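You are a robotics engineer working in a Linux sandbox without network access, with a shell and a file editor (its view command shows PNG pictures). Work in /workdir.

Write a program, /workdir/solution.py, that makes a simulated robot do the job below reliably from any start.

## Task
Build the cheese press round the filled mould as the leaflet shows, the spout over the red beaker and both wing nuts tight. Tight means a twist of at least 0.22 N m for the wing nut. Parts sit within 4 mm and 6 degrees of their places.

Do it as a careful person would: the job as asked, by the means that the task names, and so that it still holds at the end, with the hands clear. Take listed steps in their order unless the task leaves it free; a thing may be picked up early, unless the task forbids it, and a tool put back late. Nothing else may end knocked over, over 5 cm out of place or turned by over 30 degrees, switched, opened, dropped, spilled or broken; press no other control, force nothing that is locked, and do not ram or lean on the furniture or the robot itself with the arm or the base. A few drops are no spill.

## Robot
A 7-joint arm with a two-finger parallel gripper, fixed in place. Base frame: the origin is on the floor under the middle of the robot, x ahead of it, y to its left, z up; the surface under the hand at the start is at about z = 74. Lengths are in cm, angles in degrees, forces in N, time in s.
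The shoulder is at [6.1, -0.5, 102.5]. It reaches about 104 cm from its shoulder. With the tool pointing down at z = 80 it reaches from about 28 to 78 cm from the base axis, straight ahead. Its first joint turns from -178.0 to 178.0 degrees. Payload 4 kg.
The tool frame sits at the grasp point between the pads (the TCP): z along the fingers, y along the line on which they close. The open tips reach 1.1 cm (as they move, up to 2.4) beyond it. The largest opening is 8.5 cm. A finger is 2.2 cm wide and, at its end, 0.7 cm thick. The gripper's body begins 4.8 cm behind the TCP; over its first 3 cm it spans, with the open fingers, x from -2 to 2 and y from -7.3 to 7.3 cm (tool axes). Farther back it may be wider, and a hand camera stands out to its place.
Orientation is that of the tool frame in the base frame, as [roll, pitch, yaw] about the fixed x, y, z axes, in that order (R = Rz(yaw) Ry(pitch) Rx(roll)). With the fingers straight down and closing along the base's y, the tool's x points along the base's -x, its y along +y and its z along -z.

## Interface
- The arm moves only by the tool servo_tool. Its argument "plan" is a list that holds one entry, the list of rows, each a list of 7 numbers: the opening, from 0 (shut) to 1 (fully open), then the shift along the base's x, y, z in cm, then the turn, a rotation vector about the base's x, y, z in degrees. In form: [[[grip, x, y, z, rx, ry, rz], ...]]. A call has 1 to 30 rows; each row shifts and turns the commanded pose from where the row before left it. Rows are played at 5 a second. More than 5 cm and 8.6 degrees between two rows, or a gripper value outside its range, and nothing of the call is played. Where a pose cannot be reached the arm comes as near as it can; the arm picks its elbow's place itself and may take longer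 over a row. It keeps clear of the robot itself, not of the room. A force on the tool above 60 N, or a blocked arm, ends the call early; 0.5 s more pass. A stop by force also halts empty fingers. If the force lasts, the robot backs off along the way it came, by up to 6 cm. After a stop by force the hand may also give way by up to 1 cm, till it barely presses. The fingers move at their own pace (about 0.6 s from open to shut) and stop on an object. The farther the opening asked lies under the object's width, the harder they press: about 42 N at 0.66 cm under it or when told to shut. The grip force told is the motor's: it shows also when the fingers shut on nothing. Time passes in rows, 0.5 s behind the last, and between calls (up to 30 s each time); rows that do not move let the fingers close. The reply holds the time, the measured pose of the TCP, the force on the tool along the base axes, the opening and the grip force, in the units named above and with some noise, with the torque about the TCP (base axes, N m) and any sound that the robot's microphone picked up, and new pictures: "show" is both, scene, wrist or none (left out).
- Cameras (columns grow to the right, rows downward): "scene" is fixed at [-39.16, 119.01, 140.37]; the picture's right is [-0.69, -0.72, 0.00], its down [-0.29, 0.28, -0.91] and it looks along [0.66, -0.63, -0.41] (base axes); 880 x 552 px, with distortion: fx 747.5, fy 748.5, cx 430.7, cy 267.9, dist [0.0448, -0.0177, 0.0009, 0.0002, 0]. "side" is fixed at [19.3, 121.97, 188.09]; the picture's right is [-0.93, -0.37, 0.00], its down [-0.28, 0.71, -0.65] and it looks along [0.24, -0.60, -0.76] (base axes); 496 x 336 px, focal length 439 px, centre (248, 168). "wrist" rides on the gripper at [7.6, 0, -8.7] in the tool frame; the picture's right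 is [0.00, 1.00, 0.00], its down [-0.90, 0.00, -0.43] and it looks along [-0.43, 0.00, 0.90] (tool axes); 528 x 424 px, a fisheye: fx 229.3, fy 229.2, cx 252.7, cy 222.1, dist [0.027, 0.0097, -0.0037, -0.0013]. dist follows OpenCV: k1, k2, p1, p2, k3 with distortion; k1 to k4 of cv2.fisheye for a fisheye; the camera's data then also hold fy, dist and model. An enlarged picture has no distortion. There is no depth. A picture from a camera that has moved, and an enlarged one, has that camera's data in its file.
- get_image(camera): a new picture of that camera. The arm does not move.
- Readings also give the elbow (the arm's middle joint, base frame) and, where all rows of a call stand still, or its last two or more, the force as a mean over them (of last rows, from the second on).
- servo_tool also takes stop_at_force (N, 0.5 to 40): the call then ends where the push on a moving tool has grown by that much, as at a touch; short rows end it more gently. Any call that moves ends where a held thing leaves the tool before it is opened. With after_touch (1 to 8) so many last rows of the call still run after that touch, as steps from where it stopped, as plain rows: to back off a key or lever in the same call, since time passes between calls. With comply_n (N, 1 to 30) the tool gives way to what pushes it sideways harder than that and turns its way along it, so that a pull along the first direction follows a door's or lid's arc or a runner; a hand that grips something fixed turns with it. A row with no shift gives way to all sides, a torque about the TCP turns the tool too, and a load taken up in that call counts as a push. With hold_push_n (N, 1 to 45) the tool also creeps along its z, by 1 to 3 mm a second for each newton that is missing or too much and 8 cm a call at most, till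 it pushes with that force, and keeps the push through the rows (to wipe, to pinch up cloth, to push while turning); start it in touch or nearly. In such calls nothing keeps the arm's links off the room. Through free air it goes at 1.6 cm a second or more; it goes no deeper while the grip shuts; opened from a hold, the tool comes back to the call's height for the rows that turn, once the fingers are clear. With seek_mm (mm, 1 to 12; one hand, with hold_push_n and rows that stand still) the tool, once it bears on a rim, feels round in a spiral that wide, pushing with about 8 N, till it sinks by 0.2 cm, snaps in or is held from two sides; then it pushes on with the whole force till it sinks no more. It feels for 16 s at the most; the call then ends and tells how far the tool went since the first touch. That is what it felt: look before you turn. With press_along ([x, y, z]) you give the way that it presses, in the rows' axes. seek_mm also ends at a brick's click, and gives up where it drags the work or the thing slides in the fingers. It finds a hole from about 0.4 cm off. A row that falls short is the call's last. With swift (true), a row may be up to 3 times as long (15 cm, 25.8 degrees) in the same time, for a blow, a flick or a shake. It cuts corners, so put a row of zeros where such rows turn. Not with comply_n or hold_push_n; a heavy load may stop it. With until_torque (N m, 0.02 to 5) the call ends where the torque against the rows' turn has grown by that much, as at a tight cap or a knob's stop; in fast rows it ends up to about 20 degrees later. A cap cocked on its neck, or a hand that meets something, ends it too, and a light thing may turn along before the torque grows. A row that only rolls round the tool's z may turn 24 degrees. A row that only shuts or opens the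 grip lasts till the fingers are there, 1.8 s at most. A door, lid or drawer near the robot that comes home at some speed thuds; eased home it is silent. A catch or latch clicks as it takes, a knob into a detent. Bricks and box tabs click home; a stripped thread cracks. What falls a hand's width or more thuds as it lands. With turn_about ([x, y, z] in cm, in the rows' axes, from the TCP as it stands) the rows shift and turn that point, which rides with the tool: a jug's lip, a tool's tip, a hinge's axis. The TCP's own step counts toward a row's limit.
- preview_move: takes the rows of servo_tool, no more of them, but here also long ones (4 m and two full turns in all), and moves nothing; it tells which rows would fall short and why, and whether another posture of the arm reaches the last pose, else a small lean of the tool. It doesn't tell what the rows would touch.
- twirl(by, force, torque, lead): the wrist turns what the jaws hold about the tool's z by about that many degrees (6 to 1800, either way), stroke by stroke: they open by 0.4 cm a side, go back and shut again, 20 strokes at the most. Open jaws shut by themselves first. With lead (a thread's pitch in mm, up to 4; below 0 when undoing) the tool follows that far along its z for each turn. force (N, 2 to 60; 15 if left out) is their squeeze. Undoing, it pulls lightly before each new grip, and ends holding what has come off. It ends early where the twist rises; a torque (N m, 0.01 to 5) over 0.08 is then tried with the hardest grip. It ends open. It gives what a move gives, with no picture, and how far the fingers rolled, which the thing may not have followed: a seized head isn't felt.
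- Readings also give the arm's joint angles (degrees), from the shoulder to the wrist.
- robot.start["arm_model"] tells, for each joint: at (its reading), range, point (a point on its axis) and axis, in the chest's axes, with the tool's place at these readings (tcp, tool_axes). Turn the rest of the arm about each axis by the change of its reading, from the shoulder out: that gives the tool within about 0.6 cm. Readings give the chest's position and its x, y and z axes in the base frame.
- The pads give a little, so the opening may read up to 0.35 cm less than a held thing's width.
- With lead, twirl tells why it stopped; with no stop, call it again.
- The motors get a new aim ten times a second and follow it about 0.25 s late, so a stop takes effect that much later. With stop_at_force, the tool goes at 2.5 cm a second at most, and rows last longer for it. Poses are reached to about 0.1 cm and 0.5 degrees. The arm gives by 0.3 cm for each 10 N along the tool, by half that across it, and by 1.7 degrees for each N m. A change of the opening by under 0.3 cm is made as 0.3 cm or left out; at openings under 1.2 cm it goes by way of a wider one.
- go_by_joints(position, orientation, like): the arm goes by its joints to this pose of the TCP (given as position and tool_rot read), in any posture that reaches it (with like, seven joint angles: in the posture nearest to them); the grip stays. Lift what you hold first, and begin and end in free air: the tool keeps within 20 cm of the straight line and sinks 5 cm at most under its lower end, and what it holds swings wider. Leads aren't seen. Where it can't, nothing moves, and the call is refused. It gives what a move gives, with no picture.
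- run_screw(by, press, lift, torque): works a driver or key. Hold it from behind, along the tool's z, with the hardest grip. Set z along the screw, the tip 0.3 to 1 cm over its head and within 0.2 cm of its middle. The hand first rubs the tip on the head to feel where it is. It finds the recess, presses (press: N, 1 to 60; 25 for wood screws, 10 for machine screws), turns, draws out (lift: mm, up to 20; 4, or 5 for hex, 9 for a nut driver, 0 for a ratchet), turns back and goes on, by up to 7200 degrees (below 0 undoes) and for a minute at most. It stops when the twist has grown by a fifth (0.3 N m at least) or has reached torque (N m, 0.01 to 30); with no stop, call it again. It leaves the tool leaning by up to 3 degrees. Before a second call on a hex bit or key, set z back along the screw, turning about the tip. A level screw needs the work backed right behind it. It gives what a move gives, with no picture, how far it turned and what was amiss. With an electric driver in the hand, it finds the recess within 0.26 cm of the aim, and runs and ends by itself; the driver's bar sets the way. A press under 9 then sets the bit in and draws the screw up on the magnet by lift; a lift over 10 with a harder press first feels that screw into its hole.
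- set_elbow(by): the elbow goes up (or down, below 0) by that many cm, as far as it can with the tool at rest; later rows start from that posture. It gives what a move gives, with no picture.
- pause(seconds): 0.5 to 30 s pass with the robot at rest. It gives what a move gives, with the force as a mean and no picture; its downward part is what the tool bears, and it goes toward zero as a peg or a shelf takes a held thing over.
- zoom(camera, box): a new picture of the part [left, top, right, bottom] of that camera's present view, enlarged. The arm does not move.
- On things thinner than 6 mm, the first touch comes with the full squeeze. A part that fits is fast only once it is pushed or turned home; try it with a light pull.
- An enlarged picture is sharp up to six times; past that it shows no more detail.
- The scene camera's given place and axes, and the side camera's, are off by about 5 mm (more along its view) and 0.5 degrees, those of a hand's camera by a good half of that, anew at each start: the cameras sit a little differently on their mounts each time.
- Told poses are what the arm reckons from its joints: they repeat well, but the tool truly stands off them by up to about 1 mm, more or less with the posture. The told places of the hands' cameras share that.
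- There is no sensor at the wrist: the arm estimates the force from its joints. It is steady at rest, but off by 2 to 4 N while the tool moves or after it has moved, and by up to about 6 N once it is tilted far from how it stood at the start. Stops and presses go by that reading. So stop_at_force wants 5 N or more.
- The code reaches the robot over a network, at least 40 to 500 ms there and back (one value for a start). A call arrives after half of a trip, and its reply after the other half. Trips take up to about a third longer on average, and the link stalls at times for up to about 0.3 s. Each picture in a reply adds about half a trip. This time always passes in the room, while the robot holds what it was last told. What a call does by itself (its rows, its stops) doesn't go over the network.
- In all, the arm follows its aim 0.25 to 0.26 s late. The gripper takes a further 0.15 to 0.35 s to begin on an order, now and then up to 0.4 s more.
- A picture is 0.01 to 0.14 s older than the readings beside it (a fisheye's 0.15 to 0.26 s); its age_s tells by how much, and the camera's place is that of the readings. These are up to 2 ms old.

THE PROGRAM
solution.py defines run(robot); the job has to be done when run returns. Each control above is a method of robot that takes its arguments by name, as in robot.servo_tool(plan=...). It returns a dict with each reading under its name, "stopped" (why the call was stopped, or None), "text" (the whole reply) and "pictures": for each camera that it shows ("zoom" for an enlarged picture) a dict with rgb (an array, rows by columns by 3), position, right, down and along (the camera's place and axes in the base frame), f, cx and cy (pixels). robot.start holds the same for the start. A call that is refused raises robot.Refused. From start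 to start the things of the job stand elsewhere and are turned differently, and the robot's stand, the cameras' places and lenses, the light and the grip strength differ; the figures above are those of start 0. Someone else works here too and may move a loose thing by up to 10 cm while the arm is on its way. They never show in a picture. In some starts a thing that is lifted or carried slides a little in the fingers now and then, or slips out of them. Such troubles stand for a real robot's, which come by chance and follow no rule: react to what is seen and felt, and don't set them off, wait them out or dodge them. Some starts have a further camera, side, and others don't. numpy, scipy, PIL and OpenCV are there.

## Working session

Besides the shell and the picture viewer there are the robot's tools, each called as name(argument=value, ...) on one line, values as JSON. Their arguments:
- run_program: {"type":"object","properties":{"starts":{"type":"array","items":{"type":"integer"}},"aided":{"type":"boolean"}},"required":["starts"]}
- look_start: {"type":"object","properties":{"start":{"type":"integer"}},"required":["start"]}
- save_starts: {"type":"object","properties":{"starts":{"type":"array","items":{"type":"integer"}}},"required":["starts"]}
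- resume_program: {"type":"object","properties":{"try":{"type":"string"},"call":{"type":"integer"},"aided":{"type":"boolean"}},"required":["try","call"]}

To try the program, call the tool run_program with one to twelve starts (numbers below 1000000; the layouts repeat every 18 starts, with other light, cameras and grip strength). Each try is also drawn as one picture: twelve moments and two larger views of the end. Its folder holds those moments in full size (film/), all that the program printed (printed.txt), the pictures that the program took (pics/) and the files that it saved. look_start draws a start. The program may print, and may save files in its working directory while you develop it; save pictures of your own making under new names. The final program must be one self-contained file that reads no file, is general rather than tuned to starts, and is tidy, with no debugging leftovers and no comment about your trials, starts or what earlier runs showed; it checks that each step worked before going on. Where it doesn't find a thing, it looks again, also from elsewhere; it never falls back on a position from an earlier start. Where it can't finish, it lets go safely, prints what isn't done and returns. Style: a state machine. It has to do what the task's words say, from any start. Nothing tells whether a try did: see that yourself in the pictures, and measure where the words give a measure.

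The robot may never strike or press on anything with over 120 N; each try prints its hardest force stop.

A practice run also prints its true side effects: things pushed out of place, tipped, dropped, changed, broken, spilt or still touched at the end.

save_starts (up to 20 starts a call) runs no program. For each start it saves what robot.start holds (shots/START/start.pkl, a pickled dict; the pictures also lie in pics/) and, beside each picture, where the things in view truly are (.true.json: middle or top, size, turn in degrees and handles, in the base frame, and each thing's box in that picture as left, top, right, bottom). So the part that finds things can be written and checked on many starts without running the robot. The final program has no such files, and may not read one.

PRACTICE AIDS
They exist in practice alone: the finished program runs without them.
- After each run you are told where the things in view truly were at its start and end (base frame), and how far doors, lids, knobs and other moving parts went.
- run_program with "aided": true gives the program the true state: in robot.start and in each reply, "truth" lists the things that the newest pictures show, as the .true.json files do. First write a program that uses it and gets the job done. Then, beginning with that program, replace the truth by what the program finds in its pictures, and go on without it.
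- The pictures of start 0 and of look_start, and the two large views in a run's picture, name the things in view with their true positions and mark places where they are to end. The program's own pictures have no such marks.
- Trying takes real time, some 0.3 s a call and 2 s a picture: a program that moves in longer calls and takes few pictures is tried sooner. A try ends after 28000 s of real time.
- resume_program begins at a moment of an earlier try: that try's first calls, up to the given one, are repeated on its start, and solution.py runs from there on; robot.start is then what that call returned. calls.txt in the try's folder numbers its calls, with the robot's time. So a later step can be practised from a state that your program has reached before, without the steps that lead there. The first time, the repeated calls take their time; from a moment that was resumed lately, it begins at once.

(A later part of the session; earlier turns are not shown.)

run_program(starts=[18,19,21,23,24,25,30,31,32,33,34,35])

```text
start 18: the program ran to its end; ended at 1418 s after 849 calls; force stops 0; side effects: none; picture: runs/022_start18/film.png
truly, at the start (base frame, cm): cheese press base middle [60.7, 25.0, 85.6], turned -90.0 degrees; whey beaker middle [69.4, 65.6, 75.8], turned 132.0 degrees; whey pan middle [66.9, 49.0, 75.1], turned -101.0 degrees; draining plate middle [48.8, 71.6, 76.1], turned 101.0 degrees; filled cheese mould middle [47.0, 49.7, 77.3], turned -81.0 degrees; cheese follower middle [76.9, -19.0, 75.8], turned 71.0 degrees; pusher block middle [44.0, 37.8, 75.7], turned -153.0 degrees; pressure bar middle [70.8, 5.7, 74.9], turned 3.0 degrees; top bar middle [62.7, -0.7, 74.8], turned 0.0 degrees; gauge rod middle [64.2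, -10.9, 79.4], turned -57.0 degrees; spring cup middle [52.1, -27.1, 74.6], turned 26.0 degrees; press spring middle [78.3, -1.4, 75.8], turned 45.0 degrees; thick washer middle [48.6, 6.5, 74.4], turned 59.0 degrees; spring cup middle [42.0, 0.5, 74.6], turned 151.0 degrees; press spring middle [54.2, -12.3, 75.8], turned 55.0 degrees; thick washer middle [41.7, 15.7, 74.4], turned 171.0 degrees
truly, at the end (base frame, cm): cheese press base middle [60.6, 26.0, 85.6], turned -85.0 degrees; whey beaker middle [52.3, 25.5, 76.7], turned 90.0 degrees; whey pan middle [62.7, 26.1, 79.4], turned -84.0 degrees; draining plate middle [64.3, 26.4, 80.7], turned 95.0 degrees; filled cheese mould middle [64.4, 26.5, 82.6], turned -107.0 degrees; cheese follower middle [64.3, 26.5, 85.3], turned 123.0 degrees; pusher block middle [64.3, 26.5, 86.4], turned -134.0 degrees; pressure bar middle [64.4, 26.3, 89.0], turned 94.0 degrees; top bar middle [64.3, 26.3, 94.5], turned 95.0 degrees; gauge rod middle [64.4, 26.4, 93.0], turned -25.0 degrees; spring cup middle [63.5, 36.3, 90.4], turned 16.0 degrees; press spring middle [63.5, 36.3, 91.9], turned 110.0 degrees; thick washer middle [63.5, 36.3, 95.7], turned 10.0 degrees; spring cup middle [65.1, 16.4, 90.5], turned 84.0 degrees; press spring middle [65.0, 16.4, 92.0], turned 159.0 degrees; thick washer middle [65.1, 16.4, 95.8], turned -95.0 degrees
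The press is built; the wing nuts withstood 0.50 0.50 N m.

start 19: the program ran to its end; ended at 993 s after 516 calls; force stops 0; side effects: none; picture: runs/022_start19/film.png
truly, at the start (base frame, cm): cheese press base middle [66.2, 19.8, 85.6], turned -86.0 degrees; whey beaker middle [75.2, 62.7, 75.8], turned 137.0 degrees; whey pan middle [72.1, 44.2, 75.1], turned -90.0 degrees; draining plate middle [54.6, 58.5, 76.1], turned 91.0 degrees; filled cheese mould middle [54.7, 41.7, 77.3], turned -3.0 degrees; cheese follower middle [77.2, -15.9, 75.8], turned 76.0 degrees; pusher block middle [45.2, 35.0, 75.7], turned -101.0 degrees; pressure bar middle [61.8, 0.5, 74.9], turned -1.0 degrees; top bar middle [70.0, -6.1, 74.8], turned 0.0 degrees; gauge rod middle [55.5, -13.2, 79.4], turned -59.0 degrees; spring cup middle [66.8, -16.3, 74.6], turned -57.0 degrees; press spring middle [47.1, -8.5, 75.8], turned -31.0 degrees; thick washer middle [48.1, 29.4, 74.4], turned 101.0 degrees; spring cup middle [52.8, -23.0, 74.6], turned -169.0 degrees; press spring middle [65.6, -24.6, 75.8], turned -173.0 degrees; thick washer middle [44.6, -3.8, 74.4], turned 148.0 degrees
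truly, at the end (base frame, cm): cheese press base middle [66.2, 19.8, 85.6], turned -86.0 degrees; whey beaker middle [57.9, 19.2, 76.7], turned 82.0 degrees; whey pan middle [68.2, 19.9, 79.4], turned -84.0 degrees; draining plate middle [69.9, 20.3, 80.8], turned -85.0 degrees; filled cheese mould middle [70.0, 20.3, 82.7], turned -11.0 degrees; cheese follower middle [70.0, 20.4, 85.4], turned 108.0 degrees; pusher block middle [70.0, 20.4, 86.5], turned -155.0 degrees; pressure bar middle [69.9, 20.1, 89.1], turned 94.0 degrees; top bar middle [69.9, 20.1, 94.7], turned 94.0 degrees; gauge rod middle [55.5, -13.2, 79.4], turned -59.0 degrees; spring cup middle [69.2, 30.0, 90.6], turned 6.0 degrees; press spring middle [70.7, 10.1, 92.1], turned -96.0 degrees; thick washer middle [69.3, 30.0, 95.9], turned 20.0 degrees; spring cup middle [70.7, 10.1, 90.6], turned 150.0 degrees; press spring middle [69.1, 30.0, 92.1], turned -105.0 degrees; thick washer middle [70.7, 10.1, 95.9], turned -107.0 degrees
Not done: wing nut, wing nut, gauge rod - the last trouble: the arm was stopped on its way: out of reach

start 21: the program ran to its end; ended at 623 s after 633 calls; force stops 0; side effects: none; picture: runs/022_start21/film.png
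truly, at the start (base frame, cm): cheese press base middle [67.6, 20.1, 85.6], turned -95.0 degrees; whey beaker middle [80.9, 61.6, 75.8], turned 172.0 degrees; whey pan middle [76.4, 46.0, 75.1], turned -108.0 degrees; draining plate middle [52.9, 68.8, 76.1], turned 159.0 degrees; filled cheese mould middle [52.7, 46.1, 77.3], turned 45.0 degrees; cheese follower middle [89.5, -11.4, 75.8], turned 171.0 degrees; pusher block middle [48.3, 22.8, 75.7], turned -7.0 degrees; pressure bar middle [59.8, -0.5, 74.9], turned -4.0 degrees; top bar middle [63.7, -32.0, 74.8], turned 101.0 degrees; gauge rod middle [61.7, -10.7, 79.4], turned -98.0 degrees; spring cup middle [45.1, -8.2, 74.6], turned 144.0 degrees; press spring middle [55.3, -35.3, 75.8], turned -66.0 degrees; thick washer middle [46.3, -17.1, 74.4], turned -51.0 degrees; spring cup middle [53.4, -18.7, 74.6], turned -163.0 degrees; press spring middle [76.6, -8.7, 75.8], turned -125.0 degrees; thick washer middle [75.4, -20.7, 74.4], turned -97.0 degrees
truly, at the end (base frame, cm): cheese press base middle [67.6, 20.1, 85.6], turned -95.0 degrees; whey beaker middle [59.3, 20.8, 76.7], turned 92.0 degrees; whey pan middle [69.7, 20.0, 79.4], turned -94.0 degrees; draining plate middle [71.5, 20.0, 80.8], turned 85.0 degrees; filled cheese mould middle [71.6, 20.0, 82.7], turned 25.0 degrees; cheese follower middle [71.6, 20.0, 85.4], turned -165.0 degrees; pusher block middle [71.6, 20.0, 86.5], turned 34.0 degrees; pressure bar middle [59.8, -0.5, 74.9], turned -4.0 degrees; top bar middle [63.7, -32.0, 74.8], turned 101.0 degrees; gauge rod middle [61.7, -10.7, 79.4], turned -98.0 degrees; spring cup middle [45.1, -8.2, 74.6], turned 144.0 degrees; press spring middle [55.3, -35.3, 75.8], turned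 -66.0 degrees; thick washer middle [46.3, -17.1, 74.4], turned -51.0 degrees; spring cup middle [53.4, -18.7, 74.6], turned -163.0 degrees; press spring middle [76.6, -8.7, 75.8], turned -125.0 degrees; thick washer middle [75.4, -20.7, 74.4], turned -97.0 degrees
Not done: pressure bar, spring cup, spring cup, spring, spring, top bar, washer, washer, wing nut, wing nut, gauge rod - the last trouble: found no way to carry the pressure bar

start 23: the program ran to its end; ended at 1268 s after 747 calls; force stops 0; side effects: none; picture: runs/022_start23/film.png
truly, at the start (base frame, cm): cheese press base middle [66.9, 16.8, 85.6], turned -178.0 degrees; whey beaker middle [75.9, 56.8, 75.8], turned 156.0 degrees; whey pan middle [64.4, 38.9, 75.1], turned -88.0 degrees; draining plate middle [58.3, 60.6, 76.1], turned -12.0 degrees; filled cheese mould middle [47.8, 42.3, 77.3], turned -89.0 degrees; cheese follower middle [81.6, -29.8, 75.8], turned -14.0 degrees; pusher block middle [47.1, 21.6, 75.7], turned -64.0 degrees; pressure bar middle [58.5, -3.1, 74.9], turned -4.0 degrees; top bar middle [59.0, -12.6, 74.8], turned -1.0 degrees; gauge rod middle [61.1, -19.2, 79.4], turned -93.0 degrees; spring cup middle [62.7, -38.0, 74.6], turned -54.0 degrees; press spring middle [78.9, -14.4, 75.8], turned -173.0 degrees; thick washer middle [41.0, -21.5, 74.4], turned 58.0 degrees; spring cup middle [61.0, -27.5, 74.6], turned 2.0 degrees; press spring middle [40.9, -39.8, 75.8], turned -102.0 degrees; thick washer middle [45.8, -18.3, 74.4], turned -86.0 degrees
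truly, at the end (base frame, cm): cheese press base middle [66.9, 16.8, 85.6], turned -178.0 degrees; whey beaker middle [66.6, 25.0, 76.7], turned -143.0 degrees; whey pan middle [67.1, 14.7, 79.4], turned -177.0 degrees; draining plate middle [67.3, 13.0, 80.7], turned 2.0 degrees; filled cheese mould middle [67.3, 13.1, 82.6], turned -118.0 degrees; cheese follower middle [67.3, 13.1, 85.3], turned 46.0 degrees; pusher block middle [67.3, 13.1, 86.4], turned -138.0 degrees; pressure bar middle [67.1, 13.0, 89.0], turned 2.0 degrees; top bar middle [67.0, 13.1, 94.6], turned 2.0 degrees; gauge rod middle [67.1, 13.1, 93.0], turned -45.0 degrees; spring cup middle [77.0, 13.4, 90.4], turned -34.0 degrees; press spring middle [77.0, 13.4, 91.9], turned -123.0 degrees; thick washer middle [57.1, 12.7, 95.8], turned -149.0 degrees; spring cup middle [57.1, 12.7, 90.5], turned 6.0 degrees; press spring middle [57.1, 12.8, 92.0], turned 50.0 degrees; thick washer middle [77.1, 13.5, 95.7], turned 27.0 degrees
The press is built; the wing nuts withstood 0.68 0.57 N m.

start 24: the program ran to its end; ended at 1090 s after 673 calls; force stops 0; side effects: none; picture: runs/022_start24/film.png
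truly, at the start (base frame, cm): cheese press base middle [66.1, 16.3, 85.6], turned -94.0 degrees; whey beaker middle [82.7, 42.5, 75.8], turned -156.0 degrees; whey pan middle [68.6, 40.9, 75.1], turned -90.0 degrees; draining plate middle [59.7, 59.5, 76.1], turned -166.0 degrees; filled cheese mould middle [52.2, 39.1, 77.3], turned 101.0 degrees; cheese follower middle [79.4, -29.5, 75.8], turned 33.0 degrees; pusher block middle [46.2, 15.1, 75.7], turned -79.0 degrees; pressure bar middle [63.8, -4.6, 74.9], turned 5.0 degrees; top bar middle [64.2, -12.7, 74.8], turned -3.0 degrees; gauge rod middle [64.2, -22.6, 79.4], turned -98.0 degrees; spring cup middle [64.3, -35.1, 74.6], turned -134.0 degrees; press spring middle [57.1, -24.5, 75.8], turned 147.0 degrees; thick washer middle [70.3, -19.3, 74.4], turned -136.0 degrees; spring cup middle [57.5, -37.2, 74.6], turned 157.0 degrees; press spring middle [45.3, -16.8, 75.8], turned 138.0 degrees; thick washer middle [52.1, -26.9, 74.4], turned 119.0 degrees
truly, at the end (base frame, cm): cheese press base middle [66.1, 16.3, 85.6], turned -94.0 degrees; whey beaker middle [57.7, 16.8, 76.7], turned 154.0 degrees; whey pan middle [68.1, 16.0, 79.4], turned -92.0 degrees; draining plate middle [69.9, 16.0, 80.8], turned 86.0 degrees; filled cheese mould middle [70.0, 16.0, 82.7], turned 83.0 degrees; cheese follower middle [70.0, 16.0, 85.4], turned 58.0 degrees; pusher block middle [70.0, 16.0, 86.5], turned -80.0 degrees; pressure bar middle [69.8, 16.0, 89.1], turned 86.0 degrees; top bar middle [69.9, 16.1, 94.7], turned 86.0 degrees; gauge rod middle [64.2, -22.6, 79.4], turned -98.0 degrees; spring cup middle [70.5, 26.1, 90.6], turned -77.0 degrees; press spring middle [70.5, 26.1, 92.1], turned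 -85.0 degrees; thick washer middle [69.1, 6.1, 95.9], turned -101.0 degrees; spring cup middle [69.2, 6.1, 90.6], turned -114.0 degrees; press spring middle [69.2, 6.1, 92.1], turned 90.0 degrees; thick washer middle [70.4, 26.1, 95.9], turned -132.0 degrees
Not done: wing nut, gauge rod, tightening a wing nut - the last trouble: the wing nut is not where it was

start 25: the program ran to its end; ended at 1379 s after 871 calls; force stops 0; side effects: none; picture: runs/022_start25/film.png
truly, at the start (base frame, cm): cheese press base middle [62.9, 19.5, 85.6], turned -92.0 degrees; whey beaker middle [70.8, 59.9, 75.8], turned 3.0 degrees; whey pan middle [65.4, 43.8, 75.1], turned -90.0 degrees; draining plate middle [54.5, 66.6, 76.1], turned 71.0 degrees; filled cheese mould middle [47.8, 44.2, 77.3], turned 52.0 degrees; cheese follower middle [71.7, -25.1, 75.8], turned -63.0 degrees; pusher block middle [45.1, 27.9, 75.7], turned 118.0 degrees; pressure bar middle [59.9, -0.3, 74.9], turned 1.0 degrees; top bar middle [62.0, -7.7, 74.8], turned 2.0 degrees; gauge rod middle [59.3, -16.1, 79.4], turned -113.0 degrees; spring cup middle [41.4, 1.1, 74.6], turned 39.0 degrees; press spring middle [44.4, -12.9, 75.8], turned -43.0 degrees; thick washer middle [52.6, -15.9, 74.4], turned -78.0 degrees; spring cup middle [84.8, 2.9, 74.6], turned 38.0 degrees; press spring middle [50.4, -27.7, 75.8], turned -152.0 degrees; thick washer middle [39.3, -18.2, 74.4], turned 166.0 degrees
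truly, at the end (base frame, cm): cheese press base middle [63.0, 19.5, 85.6], turned -92.0 degrees; whey beaker middle [54.6, 19.9, 76.7], turned -57.0 degrees; whey pan middle [64.9, 19.6, 79.4], turned -96.0 degrees; draining plate middle [66.5, 19.4, 80.7], turned -92.0 degrees; filled cheese mould middle [66.4, 19.4, 82.6], turned 35.0 degrees; cheese follower middle [66.3, 19.4, 85.3], turned -38.0 degrees; pusher block middle [66.3, 19.4, 86.4], turned 48.0 degrees; pressure bar middle [66.7, 19.4, 89.0], turned 88.0 degrees; top bar middle [66.7, 19.3, 94.6], turned 88.0 degrees; gauge rod middle [66.7, 19.4, 93.0], turned -111.0 degrees; spring cup middle [66.3, 9.4, 90.5], turned 143.0 degrees; press spring middle [66.3, 9.4, 92.0], turned -100.0 degrees; thick washer middle [67.1, 29.4, 95.7], turned 4.0 degrees; spring cup middle [67.1, 29.4, 90.4], turned 63.0 degrees; press spring middle [67.1, 29.3, 91.9], turned -144.0 degrees; thick washer middle [66.3, 9.5, 95.8], turned 124.0 degrees
The press is built; the wing nuts withstood 0.41 0.42 N m.

start 30: the program ran to its end; ended at 1386 s after 824 calls; force stops 0; side effects: none; picture: runs/022_start30/film.png
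truly, at the start (base frame, cm): cheese press base middle [58.0, 28.8, 85.6], turned -86.0 degrees; whey beaker middle [65.9, 67.0, 75.8], turned 16.0 degrees; whey pan middle [62.4, 53.2, 75.1], turned -91.0 degrees; draining plate middle [50.2, 71.6, 76.1], turned -163.0 degrees; filled cheese mould middle [45.1, 53.0, 77.3], turned -88.0 degrees; cheese follower middle [69.5, -12.8, 75.8], turned -13.0 degrees; pusher block middle [37.2, 29.1, 75.7], turned -78.0 degrees; pressure bar middle [58.3, 10.6, 74.9], turned 1.0 degrees; top bar middle [54.6, 3.3, 74.8], turned 0.0 degrees; gauge rod middle [56.8, -4.5, 79.4], turned -107.0 degrees; spring cup middle [56.3, -18.6, 74.6], turned 20.0 degrees; press spring middle [46.8, -3.3, 75.8], turned 99.0 degrees; thick washer middle [42.1, -6.9, 74.4], turned 45.0 degrees; spring cup middle [45.3, -12.9, 74.6], turned 139.0 degrees; press spring middle [42.1, 9.8, 75.8], turned 157.0 degrees; thick washer middle [39.0, -16.2, 74.4], turned 168.0 degrees
truly, at the end (base frame, cm): cheese press base middle [58.1, 28.9, 85.6], turned -86.0 degrees; whey beaker middle [49.8, 28.4, 76.7], turned -39.0 degrees; whey pan middle [60.1, 28.9, 79.4], turned -85.0 degrees; draining plate middle [61.9, 29.2, 80.7], turned 94.0 degrees; filled cheese mould middle [61.9, 29.3, 82.6], turned -115.0 degrees; cheese follower middle [61.9, 29.3, 85.3], turned 50.0 degrees; pusher block middle [61.9, 29.3, 86.4], turned -165.0 degrees; pressure bar middle [61.9, 29.1, 89.0], turned 94.0 degrees; top bar middle [61.8, 29.1, 94.6], turned 94.0 degrees; gauge rod middle [61.8, 29.2, 93.0], turned -69.0 degrees; spring cup middle [61.1, 39.1, 90.4], turned 129.0 degrees; press spring middle [61.1, 39.1, 91.9], turned -124.0 degrees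; thick washer middle [62.5, 19.1, 95.8], turned 175.0 degrees; spring cup middle [62.5, 19.1, 90.5], turned -113.0 degrees; press spring middle [62.4, 19.1, 92.0], turned 78.0 degrees; thick washer middle [61.1, 39.1, 95.7], turned -51.0 degrees
The press is built; the wing nuts withstood 0.42 0.42 N m.

start 31: the program ran to its end; ended at 2428 s after 1454 calls; force stops 0; side effects: none; picture: runs/022_start31/film.png
truly, at the start (base frame, cm): cheese press base middle [60.6, 14.9, 85.6], turned -92.0 degrees; whey beaker middle [61.5, 57.8, 75.8], turned 20.0 degrees; whey pan middle [62.5, 41.9, 75.1], turned -99.0 degrees; draining plate middle [44.2, 62.9, 76.1], turned -72.0 degrees; filled cheese mould middle [43.2, 45.3, 77.3], turned -110.0 degrees; cheese follower middle [73.7, -32.2, 75.8], turned -170.0 degrees; pusher block middle [41.9, 16.1, 75.7], turned -169.0 degrees; pressure bar middle [58.0, -3.7, 74.9], turned 1.0 degrees; top bar middle [50.1, -12.0, 74.8], turned -5.0 degrees; gauge rod middle [54.2, -21.1, 79.4], turned -93.0 degrees; spring cup middle [39.0, 4.4, 74.6], turned -92.0 degrees; press spring middle [64.2, -23.7, 75.8], turned 165.0 degrees; thick washer middle [39.7, -20.2, 74.4], turned -10.0 degrees; spring cup middle [77.3, -5.0, 74.6], turned -159.0 degrees; press spring middle [54.6, -32.8, 75.8], turned 68.0 degrees; thick washer middle [48.1, -37.5, 74.4], turned 10.0 degrees
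truly, at the end (base frame, cm): cheese press base middle [60.9, 14.6, 85.6], turned -91.0 degrees; whey beaker middle [52.5, 14.7, 76.7], turned -47.0 degrees; whey pan middle [62.8, 14.6, 79.4], turned -90.0 degrees; draining plate middle [64.4, 14.7, 80.7], turned 88.0 degrees; filled cheese mould middle [64.4, 14.7, 82.6], turned -141.0 degrees; cheese follower middle [64.4, 14.8, 85.3], turned -130.0 degrees; pusher block middle [64.4, 14.8, 86.4], turned 102.0 degrees; pressure bar middle [64.6, 14.5, 89.0], turned 88.0 degrees; top bar middle [64.5, 14.6, 94.6], turned 88.0 degrees; gauge rod middle [54.2, -21.1, 79.4], turned -93.0 degrees; spring cup middle [64.3, 4.5, 90.5], turned 163.0 degrees; press spring middle [64.9, 24.5, 91.9], turned -174.0 degrees; thick washer middle [64.3, 4.6, 95.8], turned -69.0 degrees; spring cup middle [64.9, 24.5, 90.4], turned -163.0 degrees; press spring middle [64.3, 4.5, 92.0], turned 155.0 degrees; thick washer middle [64.9, 24.5, 95.7], turned 141.0 degrees
Not done: gauge rod, tightening a wing nut, tightening a wing nut - the last trouble: the wing nut does not get tight

start 32: the program ran to its end; ended at 1489 s after 712 calls; force stops 0; side effects: none; picture: runs/022_start32/film.png
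truly, at the start (base frame, cm): cheese press base middle [56.6, 24.6, 85.6], turned -86.0 degrees; whey beaker middle [58.8, 64.0, 75.8], turned -9.0 degrees; whey pan middle [64.0, 51.3, 75.1], turned -93.0 degrees; draining plate middle [43.7, 69.4, 76.1], turned -54.0 degrees; filled cheese mould middle [40.6, 48.0, 77.3], turned -112.0 degrees; cheese follower middle [76.2, -14.8, 75.8], turned 105.0 degrees; pusher block middle [37.8, 28.3, 75.7], turned 119.0 degrees; pressure bar middle [56.5, 6.0, 74.9], turned 0.0 degrees; top bar middle [53.4, -0.6, 74.8], turned -179.0 degrees; gauge rod middle [60.0, -10.5, 79.4], turned -112.0 degrees; spring cup middle [34.8, -2.2, 74.6], turned -151.0 degrees; press spring middle [39.6, 6.7, 75.8], turned -114.0 degrees; thick washer middle [45.5, -9.2, 74.4], turned -135.0 degrees; spring cup middle [37.8, -23.7, 74.6], turned 126.0 degrees; press spring middle [44.0, -24.6, 75.8], turned -81.0 degrees; thick washer middle [47.1, -19.7, 74.4], turned 90.0 degrees
truly, at the end (base frame, cm): cheese press base middle [56.7, 24.6, 85.6], turned -86.0 degrees; whey beaker middle [48.3, 24.1, 76.7], turned -65.0 degrees; whey pan middle [58.7, 24.7, 79.4], turned -84.0 degrees; draining plate middle [60.6, 24.9, 80.7], turned -86.0 degrees; filled cheese mould middle [60.7, 25.0, 82.6], turned -138.0 degrees; cheese follower middle [60.7, 25.1, 85.3], turned 137.0 degrees; pusher block middle [60.6, 25.1, 86.4], turned 16.0 degrees; pressure bar middle [60.3, 24.8, 89.0], turned 94.0 degrees; top bar middle [60.4, 24.9, 94.6], turned -86.0 degrees; gauge rod middle [60.4, 25.0, 93.0], turned -84.0 degrees; spring cup middle [61.1, 14.9, 90.5], turned 168.0 degrees; press spring middle [61.0, 14.9, 92.0], turned -11.0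 degrees; thick washer middle [61.0, 14.9, 95.8], turned 176.0 degrees; spring cup middle [59.7, 34.8, 90.4], turned -79.0 degrees; press spring middle [59.7, 34.8, 91.9], turned 68.0 degrees; thick washer middle [59.7, 34.8, 95.7], turned -136.0 degrees
The press is built; the wing nuts withstood 0.48 0.43 N m.

start 33: the program ran to its end; ended at 2484 s after 1637 calls; force stops 0; side effects: none; picture: runs/022_start33/film.png
truly, at the start (base frame, cm): cheese press base middle [71.2, 15.2, 85.6], turned -2.0 degrees; whey beaker middle [51.4, 47.1, 75.8], turned 43.0 degrees; whey pan middle [66.9, 41.9, 75.1], turned 93.0 degrees; draining plate middle [55.9, 64.2, 76.1], turned -78.0 degrees; filled cheese mould middle [47.3, 35.1, 77.3], turned 22.0 degrees; cheese follower middle [84.3, -16.5, 75.8], turned 23.0 degrees; pusher block middle [47.5, 21.0, 75.7], turned -92.0 degrees; pressure bar middle [55.4, -1.7, 74.9], turned -1.0 degrees; top bar middle [59.3, -10.2, 74.8], turned 2.0 degrees; gauge rod middle [65.6, -17.9, 79.4], turned -106.0 degrees; spring cup middle [72.8, -25.6, 74.6], turned -47.0 degrees; press spring middle [59.4, -35.1, 75.8], turned 26.0 degrees; thick washer middle [39.6, 7.2, 74.4], turned 105.0 degrees; spring cup middle [43.0, -20.1, 74.6], turned 160.0 degrees; press spring middle [54.2, -19.0, 75.8], turned 82.0 degrees; thick washer middle [54.1, -31.7, 74.4], turned -57.0 degrees
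truly, at the end (base frame, cm): cheese press base middle [71.1, 15.3, 85.6], turned -2.0 degrees; whey beaker middle [70.8, 6.9, 76.7], turned 52.0 degrees; whey pan middle [71.1, 17.3, 79.4], turned -2.0 degrees; draining plate middle [71.2, 19.2, 80.7], turned -2.0 degrees; filled cheese mould middle [71.2, 19.2, 82.6], turned 5.0 degrees; cheese follower middle [71.2, 19.3, 85.3], turned 61.0 degrees; pusher block middle [71.2, 19.2, 86.4], turned -174.0 degrees; pressure bar middle [71.3, 19.0, 89.0], turned -3.0 degrees; top bar middle [71.3, 19.0, 94.5], turned -2.0 degrees; gauge rod middle [65.6, -17.9, 79.4], turned -106.0 degrees; spring cup middle [61.4, 19.4, 90.4], turned -20.0 degrees; press spring middle [61.4, 19.4, 91.9], turned 104.0 degrees; thick washer middle [81.3, 18.5, 95.8], turned 175.0 degrees; spring cup middle [81.3, 18.6, 90.5], turned -94.0 degrees; press spring middle [81.2, 18.6, 92.0], turned 53.0 degrees; thick washer middle [61.3, 19.4, 95.7], turned -60.0 degrees
Not done: gauge rod, tightening a wing nut - the last trouble: the wing nut does not get tight

start 34: the program ran to its end; ended at 1244 s after 725 calls; force stops 0; side effects: none; picture: runs/022_start34/film.png
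truly, at the start (base frame, cm): cheese press base middle [60.8, 20.0, 85.6], turned -90.0 degrees; whey beaker middle [80.7, 14.0, 75.8], turned 154.0 degrees; whey pan middle [68.4, 43.9, 75.1], turned -96.0 degrees; draining plate middle [51.9, 68.1, 76.1], turned 179.0 degrees; filled cheese mould middle [45.0, 43.9, 77.3], turned -13.0 degrees; cheese follower middle [62.4, -28.8, 75.8], turned 30.0 degrees; pusher block middle [43.3, 20.3, 75.7], turned -54.0 degrees; pressure bar middle [57.1, 0.1, 74.9], turned -3.0 degrees; top bar middle [61.5, -6.5, 74.8], turned 0.0 degrees; gauge rod middle [48.6, -13.6, 79.4], turned -103.0 degrees; spring cup middle [73.6, -15.0, 74.6], turned -10.0 degrees; press spring middle [40.5, -3.4, 75.8], turned 43.0 degrees; thick washer middle [55.0, -16.3, 74.4], turned 164.0 degrees; spring cup middle [43.4, -26.6, 74.6], turned 167.0 degrees; press spring middle [63.4, -14.1, 75.8], turned 63.0 degrees; thick washer middle [46.3, -31.8, 74.4], turned -124.0 degrees
truly, at the end (base frame, cm): cheese press base middle [60.9, 20.0, 85.6], turned -90.0 degrees; whey beaker middle [52.5, 19.9, 76.7], turned 126.0 degrees; whey pan middle [62.9, 20.0, 79.4], turned -89.0 degrees; draining plate middle [64.7, 20.0, 80.7], turned 90.0 degrees; filled cheese mould middle [64.7, 20.1, 82.6], turned -40.0 degrees; cheese follower middle [64.8, 20.0, 85.3], turned 42.0 degrees; pusher block middle [64.8, 20.0, 86.4], turned -65.0 degrees; pressure bar middle [64.6, 20.0, 89.0], turned 90.0 degrees; top bar middle [64.6, 20.1, 94.5], turned 90.0 degrees; gauge rod middle [64.6, 20.0, 93.0], turned -62.0 degrees; spring cup middle [64.6, 30.0, 90.4], turned 66.0 degrees; press spring middle [64.5, 9.9, 92.0], turned 153.0 degrees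; thick washer middle [64.5, 10.0, 95.8], turned -119.0 degrees; spring cup middle [64.6, 10.0, 90.5], turned -72.0 degrees; press spring middle [64.5, 29.9, 91.9], turned 162.0 degrees; thick washer middle [64.5, 30.0, 95.7], turned 6.0 degrees
The press is built; the wing nuts withstood 0.51 0.44 N m.

start 35: the program ran to its end; ended at 1396 s after 776 calls; force stops 0; side effects: none; picture: runs/022_start35/film.png
truly, at the start (base frame, cm): cheese press base middle [62.0, 19.4, 85.6], turned -89.0 degrees; whey beaker middle [72.7, 65.7, 75.8], turned 177.0 degrees; whey pan middle [65.6, 43.5, 75.1], turned -81.0 degrees; draining plate middle [53.3, 69.0, 76.1], turned 94.0 degrees; filled cheese mould middle [45.5, 42.3, 77.3], turned -97.0 degrees; cheese follower middle [54.5, -32.7, 75.8], turned 135.0 degrees; pusher block middle [44.3, 29.0, 75.7], turned -60.0 degrees; pressure bar middle [58.5, 0.8, 74.9], turned -2.0 degrees; top bar middle [72.1, -6.5, 74.8], turned 176.0 degrees; gauge rod middle [61.5, -16.3, 79.4], turned -83.0 degrees; spring cup middle [47.4, -18.5, 74.6], turned -90.0 degrees; press spring middle [52.7, -11.0, 75.8], turned -83.0 degrees; thick washer middle [40.2, 0.7, 74.4], turned -137.0 degrees; spring cup middle [42.1, -27.0, 74.6], turned -147.0 degrees; press spring middle [80.8, -13.7, 75.8], turned 30.0 degrees; thick washer middle [67.5, -13.1, 74.4], turned 47.0 degrees
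truly, at the end (base frame, cm): cheese press base middle [62.1, 19.4, 85.6], turned -89.0 degrees; whey beaker middle [53.8, 19.3, 76.7], turned 112.0 degrees; whey pan middle [64.1, 19.4, 79.4], turned -88.0 degrees; draining plate middle [65.8, 19.5, 80.7], turned 91.0 degrees; filled cheese mould middle [65.8, 19.5, 82.6], turned -112.0 degrees; cheese follower middle [65.9, 19.5, 85.3], turned -177.0 degrees; pusher block middle [65.9, 19.5, 86.4], turned -27.0 degrees; pressure bar middle [65.8, 19.5, 89.0], turned 91.0 degrees; top bar middle [65.7, 19.4, 94.5], turned -89.0 degrees; gauge rod middle [65.8, 19.6, 93.0], turned -28.0 degrees; spring cup middle [65.6, 29.5, 90.4], turned 46.0 degrees; press spring middle [65.9, 9.5, 92.0], turned -119.0 degrees; thick washer middle [65.9, 9.5, 95.8], turned -23.0 degrees; spring cup middle [65.9, 9.5, 90.5], turned -29.0 degrees; press spring middle [65.6, 29.5, 91.9], turned 63.0 degrees; thick washer middle [65.6, 29.5, 95.7], turned 96.0 degrees
The press is built; the wing nuts withstood 0.39 0.47 N m.
```

```bash
cd /workdir
cp solution.py dev/sol_022.py; for s in 18 19 21 23 24 25 30 31 32 33 34 35; do echo "--- $s"; grep -aE "SETBACK|SOUND|STOP|Trace|GIVEUP|loose route" runs/022_start$s/log.txt | grep -av "torque grew" | sed -E 's/ +/ /g' | cut -c1-140 | awk '{k=$0; sub(/^\[[0-9]+\] /,"",k); c[k]++; if(c[k]==1){o[++n]=k; t[k]=$1}} END{for(i=1;i<=n&&i<=7;i++) print t[o[i]], c[o[i]]"x", o[i]}'; done
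```

```text
--- 18
[68] 2x loose route 2
[88] 2x loose route 1
[151] 1x loose route 3
[289] 1x SETBACK the pusher does not go into its place
[354] 1x SETBACK the spring cup is not where it was
[623] 1x STOP stopped in row 6: the held thing left the tool; the commanded pose is now the measured one [] [ 64.4 40.3 31.1 112.9 8.4 38.7 -11
[623] 2x SETBACK the arm was stopped on its way: stopped in row 6: the held thing left the tool; the commanded pose is now the measured one
--- 19
[105] 1x SETBACK the beaker is not where it was
[223] 2x loose route 1
[551] 1x SETBACK the spring cup does not go into its place
[860] 3x loose route 2
[924] 1x STOP None ['out of reach, approached as far as the arm can: row 13 (row 13: joint 7 at its end (1 is at the shoulder); short by 1.3 cm
[924] 8x SETBACK the arm was stopped on its way: out of reach
[930] 1x STOP None ['out of reach, approached as far as the arm can: row 1 (row 1: joint 7 at its end (1 is at the shoulder); short by 2.2 cm a
--- 21
[145] 1x SETBACK the pan does not go into its place
[294] 8x SETBACK found no way to carry the pressure bar
[618] 1x GIVEUP
[619] 1x loose route 1
--- 23
[430] 1x STOP stopped in row 4: the held thing left the tool; the commanded pose is now the measured one [] [ -9.3 37.6 29.9 99.7 -3.6 36.4 -55
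[430] 1x SETBACK the arm was stopped on its way: stopped in row 4: the held thing left the tool; the commanded pose is now the measured one
[630] 3x loose route 1
[668] 1x loose route 2
--- 24
[159] 1x loose route 3
[186] 1x loose route 1
[398] 1x SETBACK the spring cup does not go into its place
[471] 1x SETBACK the spring is not where it was
[752] 1x STOP stopped in row 6: the held thing left the tool; the commanded pose is now the measured one [] [-20.3 33.4 -8.5 116.4 40.8 24.9 -8
[752] 1x SETBACK the arm was stopped on its way: stopped in row 6: the held thing left the tool; the commanded pose is now the measured one
[780] 9x SETBACK the wing nut is not where it was
--- 25
[304] 1x SETBACK found no way to carry the pressure bar
[736] 1x SETBACK the wing nut is not where it was
[1203] 1x STOP stopped in row 18: the held thing left the tool; the commanded pose is now the measured one [] [ 3.2 64.9 -89.7 55.2 80.9 93.1 -
[1218] 1x STOP stopped in row 15: the held thing left the tool; the commanded pose is now the measured one [] [ 3.6 65.3 -90.4 55.2 82.2 94.2 -
[1324] 1x STOP stopped in row 5: the held thing left the tool; the commanded pose is now the measured one [] [-38.3 34.7 -24.1 95.4 7.1 36.7 26
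[1324] 1x SETBACK the arm was stopped on its way: stopped in row 5: the held thing left the tool; the commanded pose is now the measured one
[1375] 1x loose route 1
--- 30
[155] 1x SETBACK the draining plate does not go into its place
[350] 1x SETBACK the spring cup does not go into its place
[738] 1x SETBACK the wing nut is not where it was
[1382] 1x loose route 1
--- 31
[422] 1x SETBACK the spring cup does not go into its place
[1166] 1x STOP stopped in row 22: the held thing left the tool; the commanded pose is now the measured one [] [ 7.7 59.7 -64.2 38.1 52.1 99.7 -
[1181] 1x STOP stopped in row 13: the held thing left the tool; the commanded pose is now the measured one [] [ 7.4 59.6 -63.9 38.2 51.6 99.3 0
[1210] 1x STOP stopped in row 12: the held thing left the tool; the commanded pose is now the measured one [] [ 8.1 59.2 -61.1 37.7 49.3 99. -1
[1225] 1x STOP stopped in row 11: the held thing left the tool; the commanded pose is now the measured one [] [ 8.1 59. -61.1 38.1 49.7 98.7 1.
[1252] 1x STOP stopped in row 12: the held thing left the tool; the commanded pose is now the measured one [] [ 8.3 58.6 -59.3 37.9 48. 98.4 -0
[1269] 1x STOP stopped in row 13: the held thing left the tool; the commanded pose is now the measured one [] [ 8.5 58.5 -58.7 37.9 47.4 98.2 -
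--- 32
[628] 1x SETBACK the top bar does not go into its place
[895] 1x SETBACK the wing nut is not where it was
[1485] 1x loose route 1
--- 33
[133] 1x loose route 3
[583] 1x loose route 2
[1156] 1x STOP stopped in row 18: the held thing left the tool; the commanded pose is now the measured one [] [ -2. 51.2 -57.5 55.4 41.1 90.8 6
[1170] 1x STOP stopped in row 13: the held thing left the tool; the commanded pose is now the measured one [] [ -1.8 51.3 -57. 55.6 40.8 90.5 5
[1183] 1x STOP stopped in row 12: the held thing left the tool; the commanded pose is now the measured one [] [ -1.6 50.9 -56.2 55.7 40.1 90.2 
[1208] 1x STOP stopped in row 13: the held thing left the tool; the commanded pose is now the measured one [] [ -0.9 50. -53.3 55.6 37.8 89.4 2
[1233] 1x STOP stopped in row 12: the held thing left the tool; the commanded pose is now the measured one [] [ -1. 49.8 -52.8 55.9 37.4 89. 6.
--- 34
[133] 2x loose route 2
[637] 2x SETBACK the wing nut is not where it was
[1241] 1x loose route 1
--- 35
[62] 1x SETBACK the beaker is not where it was
[137] 2x loose route 1
[203] 3x loose route 2
```

```bash
cd /workdir; for s in 31 33; do echo "--- $s"; grep -aE "\] S |== nut|SETB" runs/022_start$s/log.txt | sed -E 's/ +/ /g' | cut -c1-90 | awk '/z 22\.[0-3]|nut span|SETB/' | head -34; done
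```

```text
--- 31
[422] SETBACK the spring cup does not go into its place
[832] == nut span 180 tilt 0.0
[950] S near tips z 22.358 most 180 TW 0.05 lag 5 False
[964] S near tips z 22.295 most 180 TW 0.01 lag -0 False
[976] == nut span 180 tilt 0.0
[1095] S far tips z 22.341 most 180 TW 0.13 lag -0 False
[1109] S far tips z 22.278 most 180 TW 0.04 lag -0 False
[1133] S far tips z 22.216 most 180 TW -0.00 lag 0 False
[1154] S far tips z 22.154 most 180 TW 0.02 lag 1 False
[1167] S far tips z 22.146 most 180 TW 0.03 lag 47 True
[1175] S far tips z 22.144 most 5 TW 0.05 lag -1 False
[1182] S far tips z 22.146 most 180 TW -0.00 lag 46 True
[1190] S far tips z 22.144 most 7 TW 0.01 lag -1 False
[1196] S far tips z 22.142 most 180 TW -0.05 lag 4 True
[1203] S far tips z 22.142 most 9 TW 0.12 lag 8 True
[1211] S far tips z 22.146 most 180 TW 0.01 lag 46 True
[1218] S far tips z 22.142 most 11 TW 0.26 lag 0 False
[1226] S far tips z 22.146 most 180 TW -0.01 lag 44 True
[1233] S far tips z 22.144 most 5 TW 0.04 lag -0 False
[1240] S far tips z 22.142 most 180 TW -0.03 lag 3 True
[1246] S far tips z 22.142 most 7 TW 0.19 lag 6 False
[1254] S far tips z 22.147 most 180 TW -0.01 lag 49 True
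[1261] S far tips z 22.143 most 9 TW -0.03 lag -1 False
[1270] S far tips z 22.145 most 180 TW -0.00 lag 46 True
[1278] S far tips z 22.141 most 11 TW 0.23 lag -3 False
[1286] S far tips z 22.145 most 180 TW -0.03 lag 42 True
[1293] S far tips z 22.143 most 5 TW 0.12 lag -3 False
[1293] SETBACK the wing nut does not get tight
[1317] == nut span 180 tilt 0.0
[1340] S near tips z 22.214 most 180 TW 0.11 lag -1 False
[1348] S near tips z 22.215 most 180 TW -0.06 lag 7 True
[1355] S near tips z 22.214 most 5 TW 0.30 lag 2 False
[1362] S near tips z 22.216 most 180 TW 0.00 lag 42 True
[1369] S near tips z 22.214 most 7 TW 0.09 lag -0 False
--- 33
[721] == nut span 90 tilt 42.0
[906] S far face z 22.372 most 180 TW 0.20 lag 1 False
[916] S far tips z 22.349 most 180 TW -0.05 lag -0 True
[921] S far tips z 22.348 most 5 TW -0.01 lag 0 False
[927] S far tips z 22.340 most 180 TW -0.01 lag -0 False
[937] S far face z 22.310 most 180 TW 0.26 lag 1 False
[947] == nut span 180 tilt 0.0
[1064] S near tips z 22.348 most 180 TW -0.17 lag 0 False
[1078] S near tips z 22.285 most 180 TW -0.07 lag -0 False
[1100] S near tips z 22.223 most 180 TW 0.02 lag 0 False
[1122] S near tips z 22.160 most 180 TW 0.09 lag 0 False
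[1145] S near tips z 22.098 most 180 TW 0.04 lag 0 False
[1157] S near tips z 22.093 most 180 TW -0.01 lag 44 True
[1163] S near tips z 22.091 most 5 TW 0.10 lag -1 False
[1170] S near tips z 22.093 most 180 TW 0.01 lag 45 True
[1177] S near tips z 22.091 most 7 TW 0.07 lag -1 False
[1184] S near tips z 22.094 most 180 TW -0.01 lag 45 True
[1191] S near tips z 22.090 most 9 TW 0.10 lag -0 False
[1196] S near tips z 22.091 most 180 TW -0.06 lag 5 True
[1202] S near tips z 22.090 most 11 TW 0.18 lag 9 True
[1210] S near tips z 22.093 most 180 TW 0.00 lag 48 True
[1216] S near tips z 22.091 most 5 TW 0.04 lag -1 False
[1222] S near tips z 22.090 most 180 TW -0.00 lag 4 True
[1228] S near tips z 22.090 most 7 TW 0.24 lag 5 False
[1234] S near tips z 22.094 most 180 TW -0.01 lag 46 True
[1241] S near tips z 22.090 most 9 TW 0.13 lag -1 False
[1248] S near tips z 22.094 most 180 TW 0.02 lag 44 True
[1256] S near tips z 22.090 most 11 TW 0.27 lag 1 False
[1262] S near tips z 22.094 most 180 TW 0.05 lag 45 True
[1268] S near tips z 22.092 most 5 TW -0.01 lag -1 False
[1268] SETBACK the wing nut does not get tight
[1289] == nut span 90 tilt 42.0
[1298] S far tips z 22.295 most 180 TW -0.04 lag 0 True
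[1304] S far tips z 22.293 most 5 TW 0.07 lag 0 False
```

```bash
cd /workdir && for s in 18 23 25 30 32 34 35; do echo "--- $s"; grep -aE "\] S |== nut" runs/022_start$s/log.txt | sed -E 's/ +/ /g' | awk '/True|most [0-9][0-9]? |nut span/' | sed -E 's/^\[[0-9]+\] (S )?//' | tr '\n' '|' | cut -c1-700; echo; done
```

```text
--- 18
== nut span 180 tilt 0.0|== nut span 90 tilt 16.0|far tips z 22.105 most 180 TW -0.03 lag 4 True|far face z 22.105 most 5 TW 0.30 lag 4 False|== nut span 180 tilt 0.0|near tips z 22.186 most 180 TW 0.05 lag 2 True|near tips z 22.185 most 5 TW 0.50 lag -1 False|== nut span 90 tilt 16.0|far tips z 22.096 most 180 TW -0.08 lag 3 True|far tips z 22.096 most 7 TW 0.31 lag 5 False|far tips z 22.096 most 180 TW -0.11 lag 3 True|far tips z 22.096 most 9 TW 0.50 lag 7 True|

--- 23
== nut span 180 tilt 0.0|== nut span 90 tilt 28.0|far tips z 22.113 most 180 TW 0.03 lag 4 True|far tips z 22.112 most 5 TW 0.68 lag 1 False|== nut span 180 tilt 0.0|near tips z 22.221 most 180 TW 0.01 lag 2 True|near tips z 22.220 most 5 TW 0.04 lag 2 True|near tips z 22.221 most 180 TW -0.01 lag 2 True|near tips z 22.220 most 7 TW 0.57 lag 5 False|

--- 25
== nut span 180 tilt 0.0|== nut span 90 tilt 16.0|far tips z 22.122 most 180 TW -0.02 lag 48 True|far tips z 22.121 most 5 TW 0.11 lag 0 False|far tips z 22.122 most 180 TW 0.00 lag 47 True|far tips z 22.119 most 7 TW -0.04 lag -0 False|far tips z 22.116 most 180 TW -0.01 lag 2 True|far tips z 22.116 most 9 TW 0.29 lag 8 True|far tips z 22.116 most 180 TW -0.02 lag 6 True|far tips z 22.115 most 11 TW 0.16 lag 8 True|far tips z 22.117 most 180 TW 0.00 lag 4 True|far tips z 22.115 most 5 TW 0.41 lag 1 False|== nut span 180 tilt 0.0|near tips z 22.204 most 180 TW -0.04 lag 6 True|near tips z 22.203 most 5 TW 0.42 lag 2 False|

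--- 30
== nut span 180 tilt 0.0|== nut span 90 tilt 16.0|far tips z 22.780 most 180 TW -0.02 lag 0 True|far face z 22.779 most 5 TW 0.07 lag -0 False|far face z 22.752 most 180 TW -0.11 lag 0 True|far face z 22.750 most 7 TW 0.06 lag 1 False|far tips z 22.715 most 180 TW 0.02 lag -0 True|far face z 22.712 most 9 TW -0.06 lag -0 False|far face z 22.203 most 180 TW -0.01 lag 0 True|far face z 22.202 most 5 TW 0.04 lag 0 False|far tips z 22.182 most 180 TW -0.04 lag 0 True|far tips z 22.180 most 5 TW 0.02 lag 0 False|far tips z 22.153 most 180 TW 0.02 lag 0 True|far face z 22.151 most 7 TW 0.08 lag 0 False|far face z 22.125 most 180 TW -0.03 lag 1 True|far tips z 22.121 most 9 TW 0.14 lag -1 False|far

--- 32
== nut span 180 tilt 0.0|== nut span 180 tilt 0.0|far tips z 22.116 most 180 TW 0.02 lag 4 True|far tips z 22.115 most 5 TW 0.48 lag 1 False|== nut span 180 tilt 0.0|near tips z 22.156 most 180 TW -0.02 lag 7 True|near tips z 22.155 most 5 TW 0.43 lag 1 False|

--- 34
== nut span 180 tilt 0.0|== nut span 180 tilt 0.0|far tips z 22.130 most 180 TW -0.02 lag 3 True|far tips z 22.129 most 5 TW 0.51 lag 2 False|== nut span 180 tilt 0.0|near tips z 22.210 most 180 TW 0.00 lag 3 True|near tips z 22.209 most 5 TW 0.44 lag 0 False|

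--- 35
== nut span 180 tilt 0.0|== nut span 90 tilt 8.0|far face z 22.082 most 180 TW 0.34 lag 11 True|far face z 22.082 most 5 TW 0.39 lag 5 False|== nut span 180 tilt 0.0|near tips z 22.245 most 180 TW -0.03 lag 0 True|near tips z 22.243 most 5 TW 0.04 lag -1 False|near tips z 22.211 most 5 TW 0.34 lag 5 False|near tips z 22.212 most 180 TW -0.03 lag 5 True|near tips z 22.211 most 7 TW 0.47 lag 3 False|
```

```bash
cd /workdir && for s in 18 19 23 24 25 30 31 32 33 34 35; do echo -n "$s: "; grep -a "  grip " runs/022_start$s/log.txt | awk '{n++; s+=$NF} END{printf "mean force %.1f  ", s/n}';  grep -a "  grip 3.5 " runs/022_start$s/log.txt | tail -3 | awk '{printf "%s/%s ", $4,$5}'; echo; done; echo; grep -aE "\] S |== nut" runs/022_start30/log.txt | sed -E 's/ +/ /g' | tail -14; grep -aE "\] S " runs/022_start33/log.txt | grep -a far | awk '$8!=180' | sed -E 's/ +/ /g' | tail -12
```

```text
18: mean force 26.1  4.49/24.6 4.49/26.8 4.49/26.5 
19: mean force 38.8  4.48/36.2 4.48/38.2 
23: mean force 32.0  4.44/36.1 4.44/30.2 4.44/28.9 
24: mean force 39.1  4.49/38.0 4.49/36.8 4.49/37.4 
25: mean force 30.1  4.49/30.9 4.49/28.1 4.49/28.4 
30: mean force 31.3  4.45/28.3 4.45/29.4 4.45/28.5 
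31: mean force 20.9  4.49/19.6 4.49/21.3 4.49/20.6 
32: mean force 25.1  4.44/26.1 4.44/23.2 4.44/23.4 
33: mean force 18.3  4.43/17.3 4.43/18.5 4.43/18.8 
34: mean force 24.2  4.44/24.1 4.44/24.1 4.44/24.0 
35: mean force 31.4  4.44/29.1 4.44/28.5 4.44/28.6 

[1225] S far tips z 22.180 most 5 TW 0.02 lag 0 False
[1237] S far tips z 22.153 most 180 TW 0.02 lag 0 True
[1245] S far face z 22.151 most 7 TW 0.08 lag 0 False
[1260] S far face z 22.125 most 180 TW -0.03 lag 1 True
[1268] S far tips z 22.121 most 9 TW 0.14 lag -1 False
[1274] S far tips z 22.115 most 180 TW -0.04 lag 4 True
[1281] S far tips z 22.114 most 11 TW 0.42 lag 7 True
[1291] == nut span 180 tilt 0.0
[1304] S near tips z 22.257 most 180 TW -0.04 lag 1 True
[1310] S near tips z 22.256 most 5 TW 0.11 lag 0 False
[1322] S near tips z 22.233 most 180 TW 0.07 lag -1 True
[1331] S near tips z 22.233 most 7 TW 0.33 lag 7 True
[1336] S near tips z 22.234 most 180 TW -0.01 lag 1 True
[1342] S near tips z 22.233 most 9 TW 0.42 lag 7 True
[868] S far tips z 22.486 most 5 TW -0.02 lag -0 False
[921] S far tips z 22.348 most 5 TW -0.01 lag 0 False
[1304] S far tips z 22.293 most 5 TW 0.07 lag 0 False
[1357] S far face z 22.216 most 5 TW 0.21 lag 2 False
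[1385] S far face z 22.193 most 5 TW 0.03 lag 2 False
[1402] S far face z 22.192 most 7 TW 0.16 lag 1 False
[1416] S far tips z 22.189 most 9 TW 0.03 lag 7 True
[1431] S far face z 22.192 most 11 TW 0.19 lag 2 False
[1448] S far face z 22.193 most 5 TW 0.23 lag 2 False
[1462] S far tips z 22.189 most 7 TW 0.27 lag 4 False
[1476] S far face z 22.193 most 9 TW 0.06 lag 2 False
[1492] S far tips z 22.189 most 11 TW 0.44 lag 10 True
```

```bash
cd /workdir && echo 19; awk -F'[][]' '$2>=845 && $2<=935' runs/022_start19/log.txt | sed -E 's/ +/ /g' | cut -c1-260 | head -40; echo 21; grep -a found runs/022_start21/log.txt | head -20 | cut -c1-80 | sed -E 's/ +/ /g' | tr '\n' '|'
```

```text
19
[851] feel short 0.0 off mm [0.76 0.01 0.41] F [ 1.5 -0.3 2.3]
[853] feel short 0.0 off mm [0.86 0.11 0.81] F [1.1 0.1 2.6]
[856] fit release washer #186 sup 0.92 [70.62 9.99 95.25] yaw 4.40 lean 0.1
[856] == wing nut cost 37.2 tilt 50 az -9->-30 [-0. 1.58 2.68]
[860] loose route 2
[864] q [ 97 65 63 130 25 -14 -101] [ 56 46 0 129 112 48 -175] 2
[870] fit approach wing nut #187 sup 0.75 [50.64 23.29 74.73] yaw -98.56 lean 90.0
[877] feel short 0.0 off mm [ 0.2 -0.76 -0.07] F [0.5 0.7 2.3]
[879] grip 3.5 4.48 36.2
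[881] fit measure_held wing nut #188 sup 0.80 [50.65 23.21 78.66] yaw -98.35 lean 91.0
[881] fit measure_held wing nut #188 sup 0.80 [50.65 23.21 78.69] yaw -98.33 lean 91.7
[881] held d [-0.02 -0. 0.02] [0.01 1.09 0.01]
[881] loose route 2
[887] q [ -27 72 -49 59 -158 -97 137] [ -9 63 0 61 -14 95 -17] 2
[889] fit measure_held wing nut #189 sup 0.82 [49.95 1.01 77.89] yaw -119.78 lean 0.1
[889] fit measure_held wing nut #189 sup 0.82 [49.95 1.01 77.89] yaw -119.78 lean 0.1
[889] held d [-0.01 -0. 0.02] [ 0.03 0.93 -0.04]
[895] feel short 0.35 off mm [ 0.3 -0.41 3.51] F [1.2 1.7 2.1]
[898] == wing nut cost 3.0 tilt 22 az -30->64 [-0. -0.43 2.95]
[905] q [ 0 33 -16 125 -104 -24 67] [ 12 31 0 126 -113 -16 74] 2
[905] fit approach wing nut #190 sup 0.77 [50.04 0.93 73.86] yaw -119.39 lean 0.0
[913] feel short 0.0 off mm [ 0.5 0.02 -0.53] F [ 2.5 -0.7 1.9]
[915] grip 3.5 4.48 38.2
[917] fit measure_held wing nut #191 sup 0.80 [50.11 0.9 78.07] yaw -119.34 lean 0.5
[917] fit measure_held wing nut #191 sup 0.80 [50.12 0.9 78.11] yaw -119.33 lean 0.6
[917] held d [ 0.01 -0. -0.03] [ 0. -0.31 0.07]
[917] loose route 2
[924] STOP None ['out of reach, approached as far as the arm can: row 13 (row 13: joint 7 at its end (1 is at the shoulder); short by 1.3 cm and 3.0 degrees)'] [ -12.2 74.1 -111.9 67.3 -95.7 -93.9 175.4]
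[924] SETBACK the arm was stopped on its way: out of reach
[924] RECOVER the arm was stopped on its way: out of reach
[930] STOP None ['out of reach, approached as far as the arm can: row 1 (row 1: joint 7 at its end (1 is at the shoulder); short by 2.2 cm and 4.0 degrees)'] [ -10.6 76.9 -117.5 67.2 -90.4 -98.1 175.1]
[930] SETBACK the arm was stopped on its way: out of reach
[930] RECOVER the arm was stopped on its way: out of reach
[935] STOP None ['out of reach, approached as far as the arm can: row 1 (row 1: joint 7 at its end (1 is at the shoulder); short by 2.3 cm and 5.0 degrees)'] [ -10.6 76.9 -117.5 67.2 -90.4 -98. 175.1]
[935] SETBACK the arm was stopped on its way: out of reach
[935] RECOVER the arm was stopped on its way: out of reach
21
[11] found wing nut [46.52 6.54 74.88] yaw 164 lean 90 #3|[11] found gauge holder [ 61.69 -10.74 74. ] yaw 82 lean 0 #4|[11] found washer [ 75.32 -20.76 74. ] yaw -0 lean 0 #5|[11] found spring cup [ 53.32 -18.73 74. ] yaw 0 lean 0 #6|[11] found mould [52.83 46.04 74. ] yaw -1 lean 0 #9|[11] found spring [76.44 -8.66 74. ] yaw 1 lean 0 #11|[11] found follower [ 89.4 -11.45 74. ] yaw -1 lean 0 #12|[11] found beaker [81. 61.43 74. ] yaw 1 lean 0 #14|[11] found base [71.37 19.68 74. ] yaw -95 lean 0 #15|[22] found spring [ 55.31 -35.29 73.94] yaw -5 lean 0 #17|[22] found washer [ 46.27 -17.1 73.94] yaw -6 lean 0 #18|[22] found wing nut [50.4 -8.02 74.82] yaw 67 lean 90 #20|[22] found spring cup [45.17 -8.14 73.94] yaw -0 lean 0 #21|[30] found pan [78.24 45.19 73.94] yaw -108 lean 0 #27|[35] found pusher [48.32 22.7 73.94] yaw -1 lean 0 #36|[39] found top bar [ 63.62 -32. 73.94] yaw 101 lean 0 #42|[45] found draining plate [53.01 68.52 73.94] yaw 158 lean 0 #46|[294] SETBACK found no way to carry the pressure bar|[294] RECOVER found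 no way to carry the pressure bar|[304] found wing nut [46.62 6.52 74.8 ] yaw 164 lean 90 #103|
```

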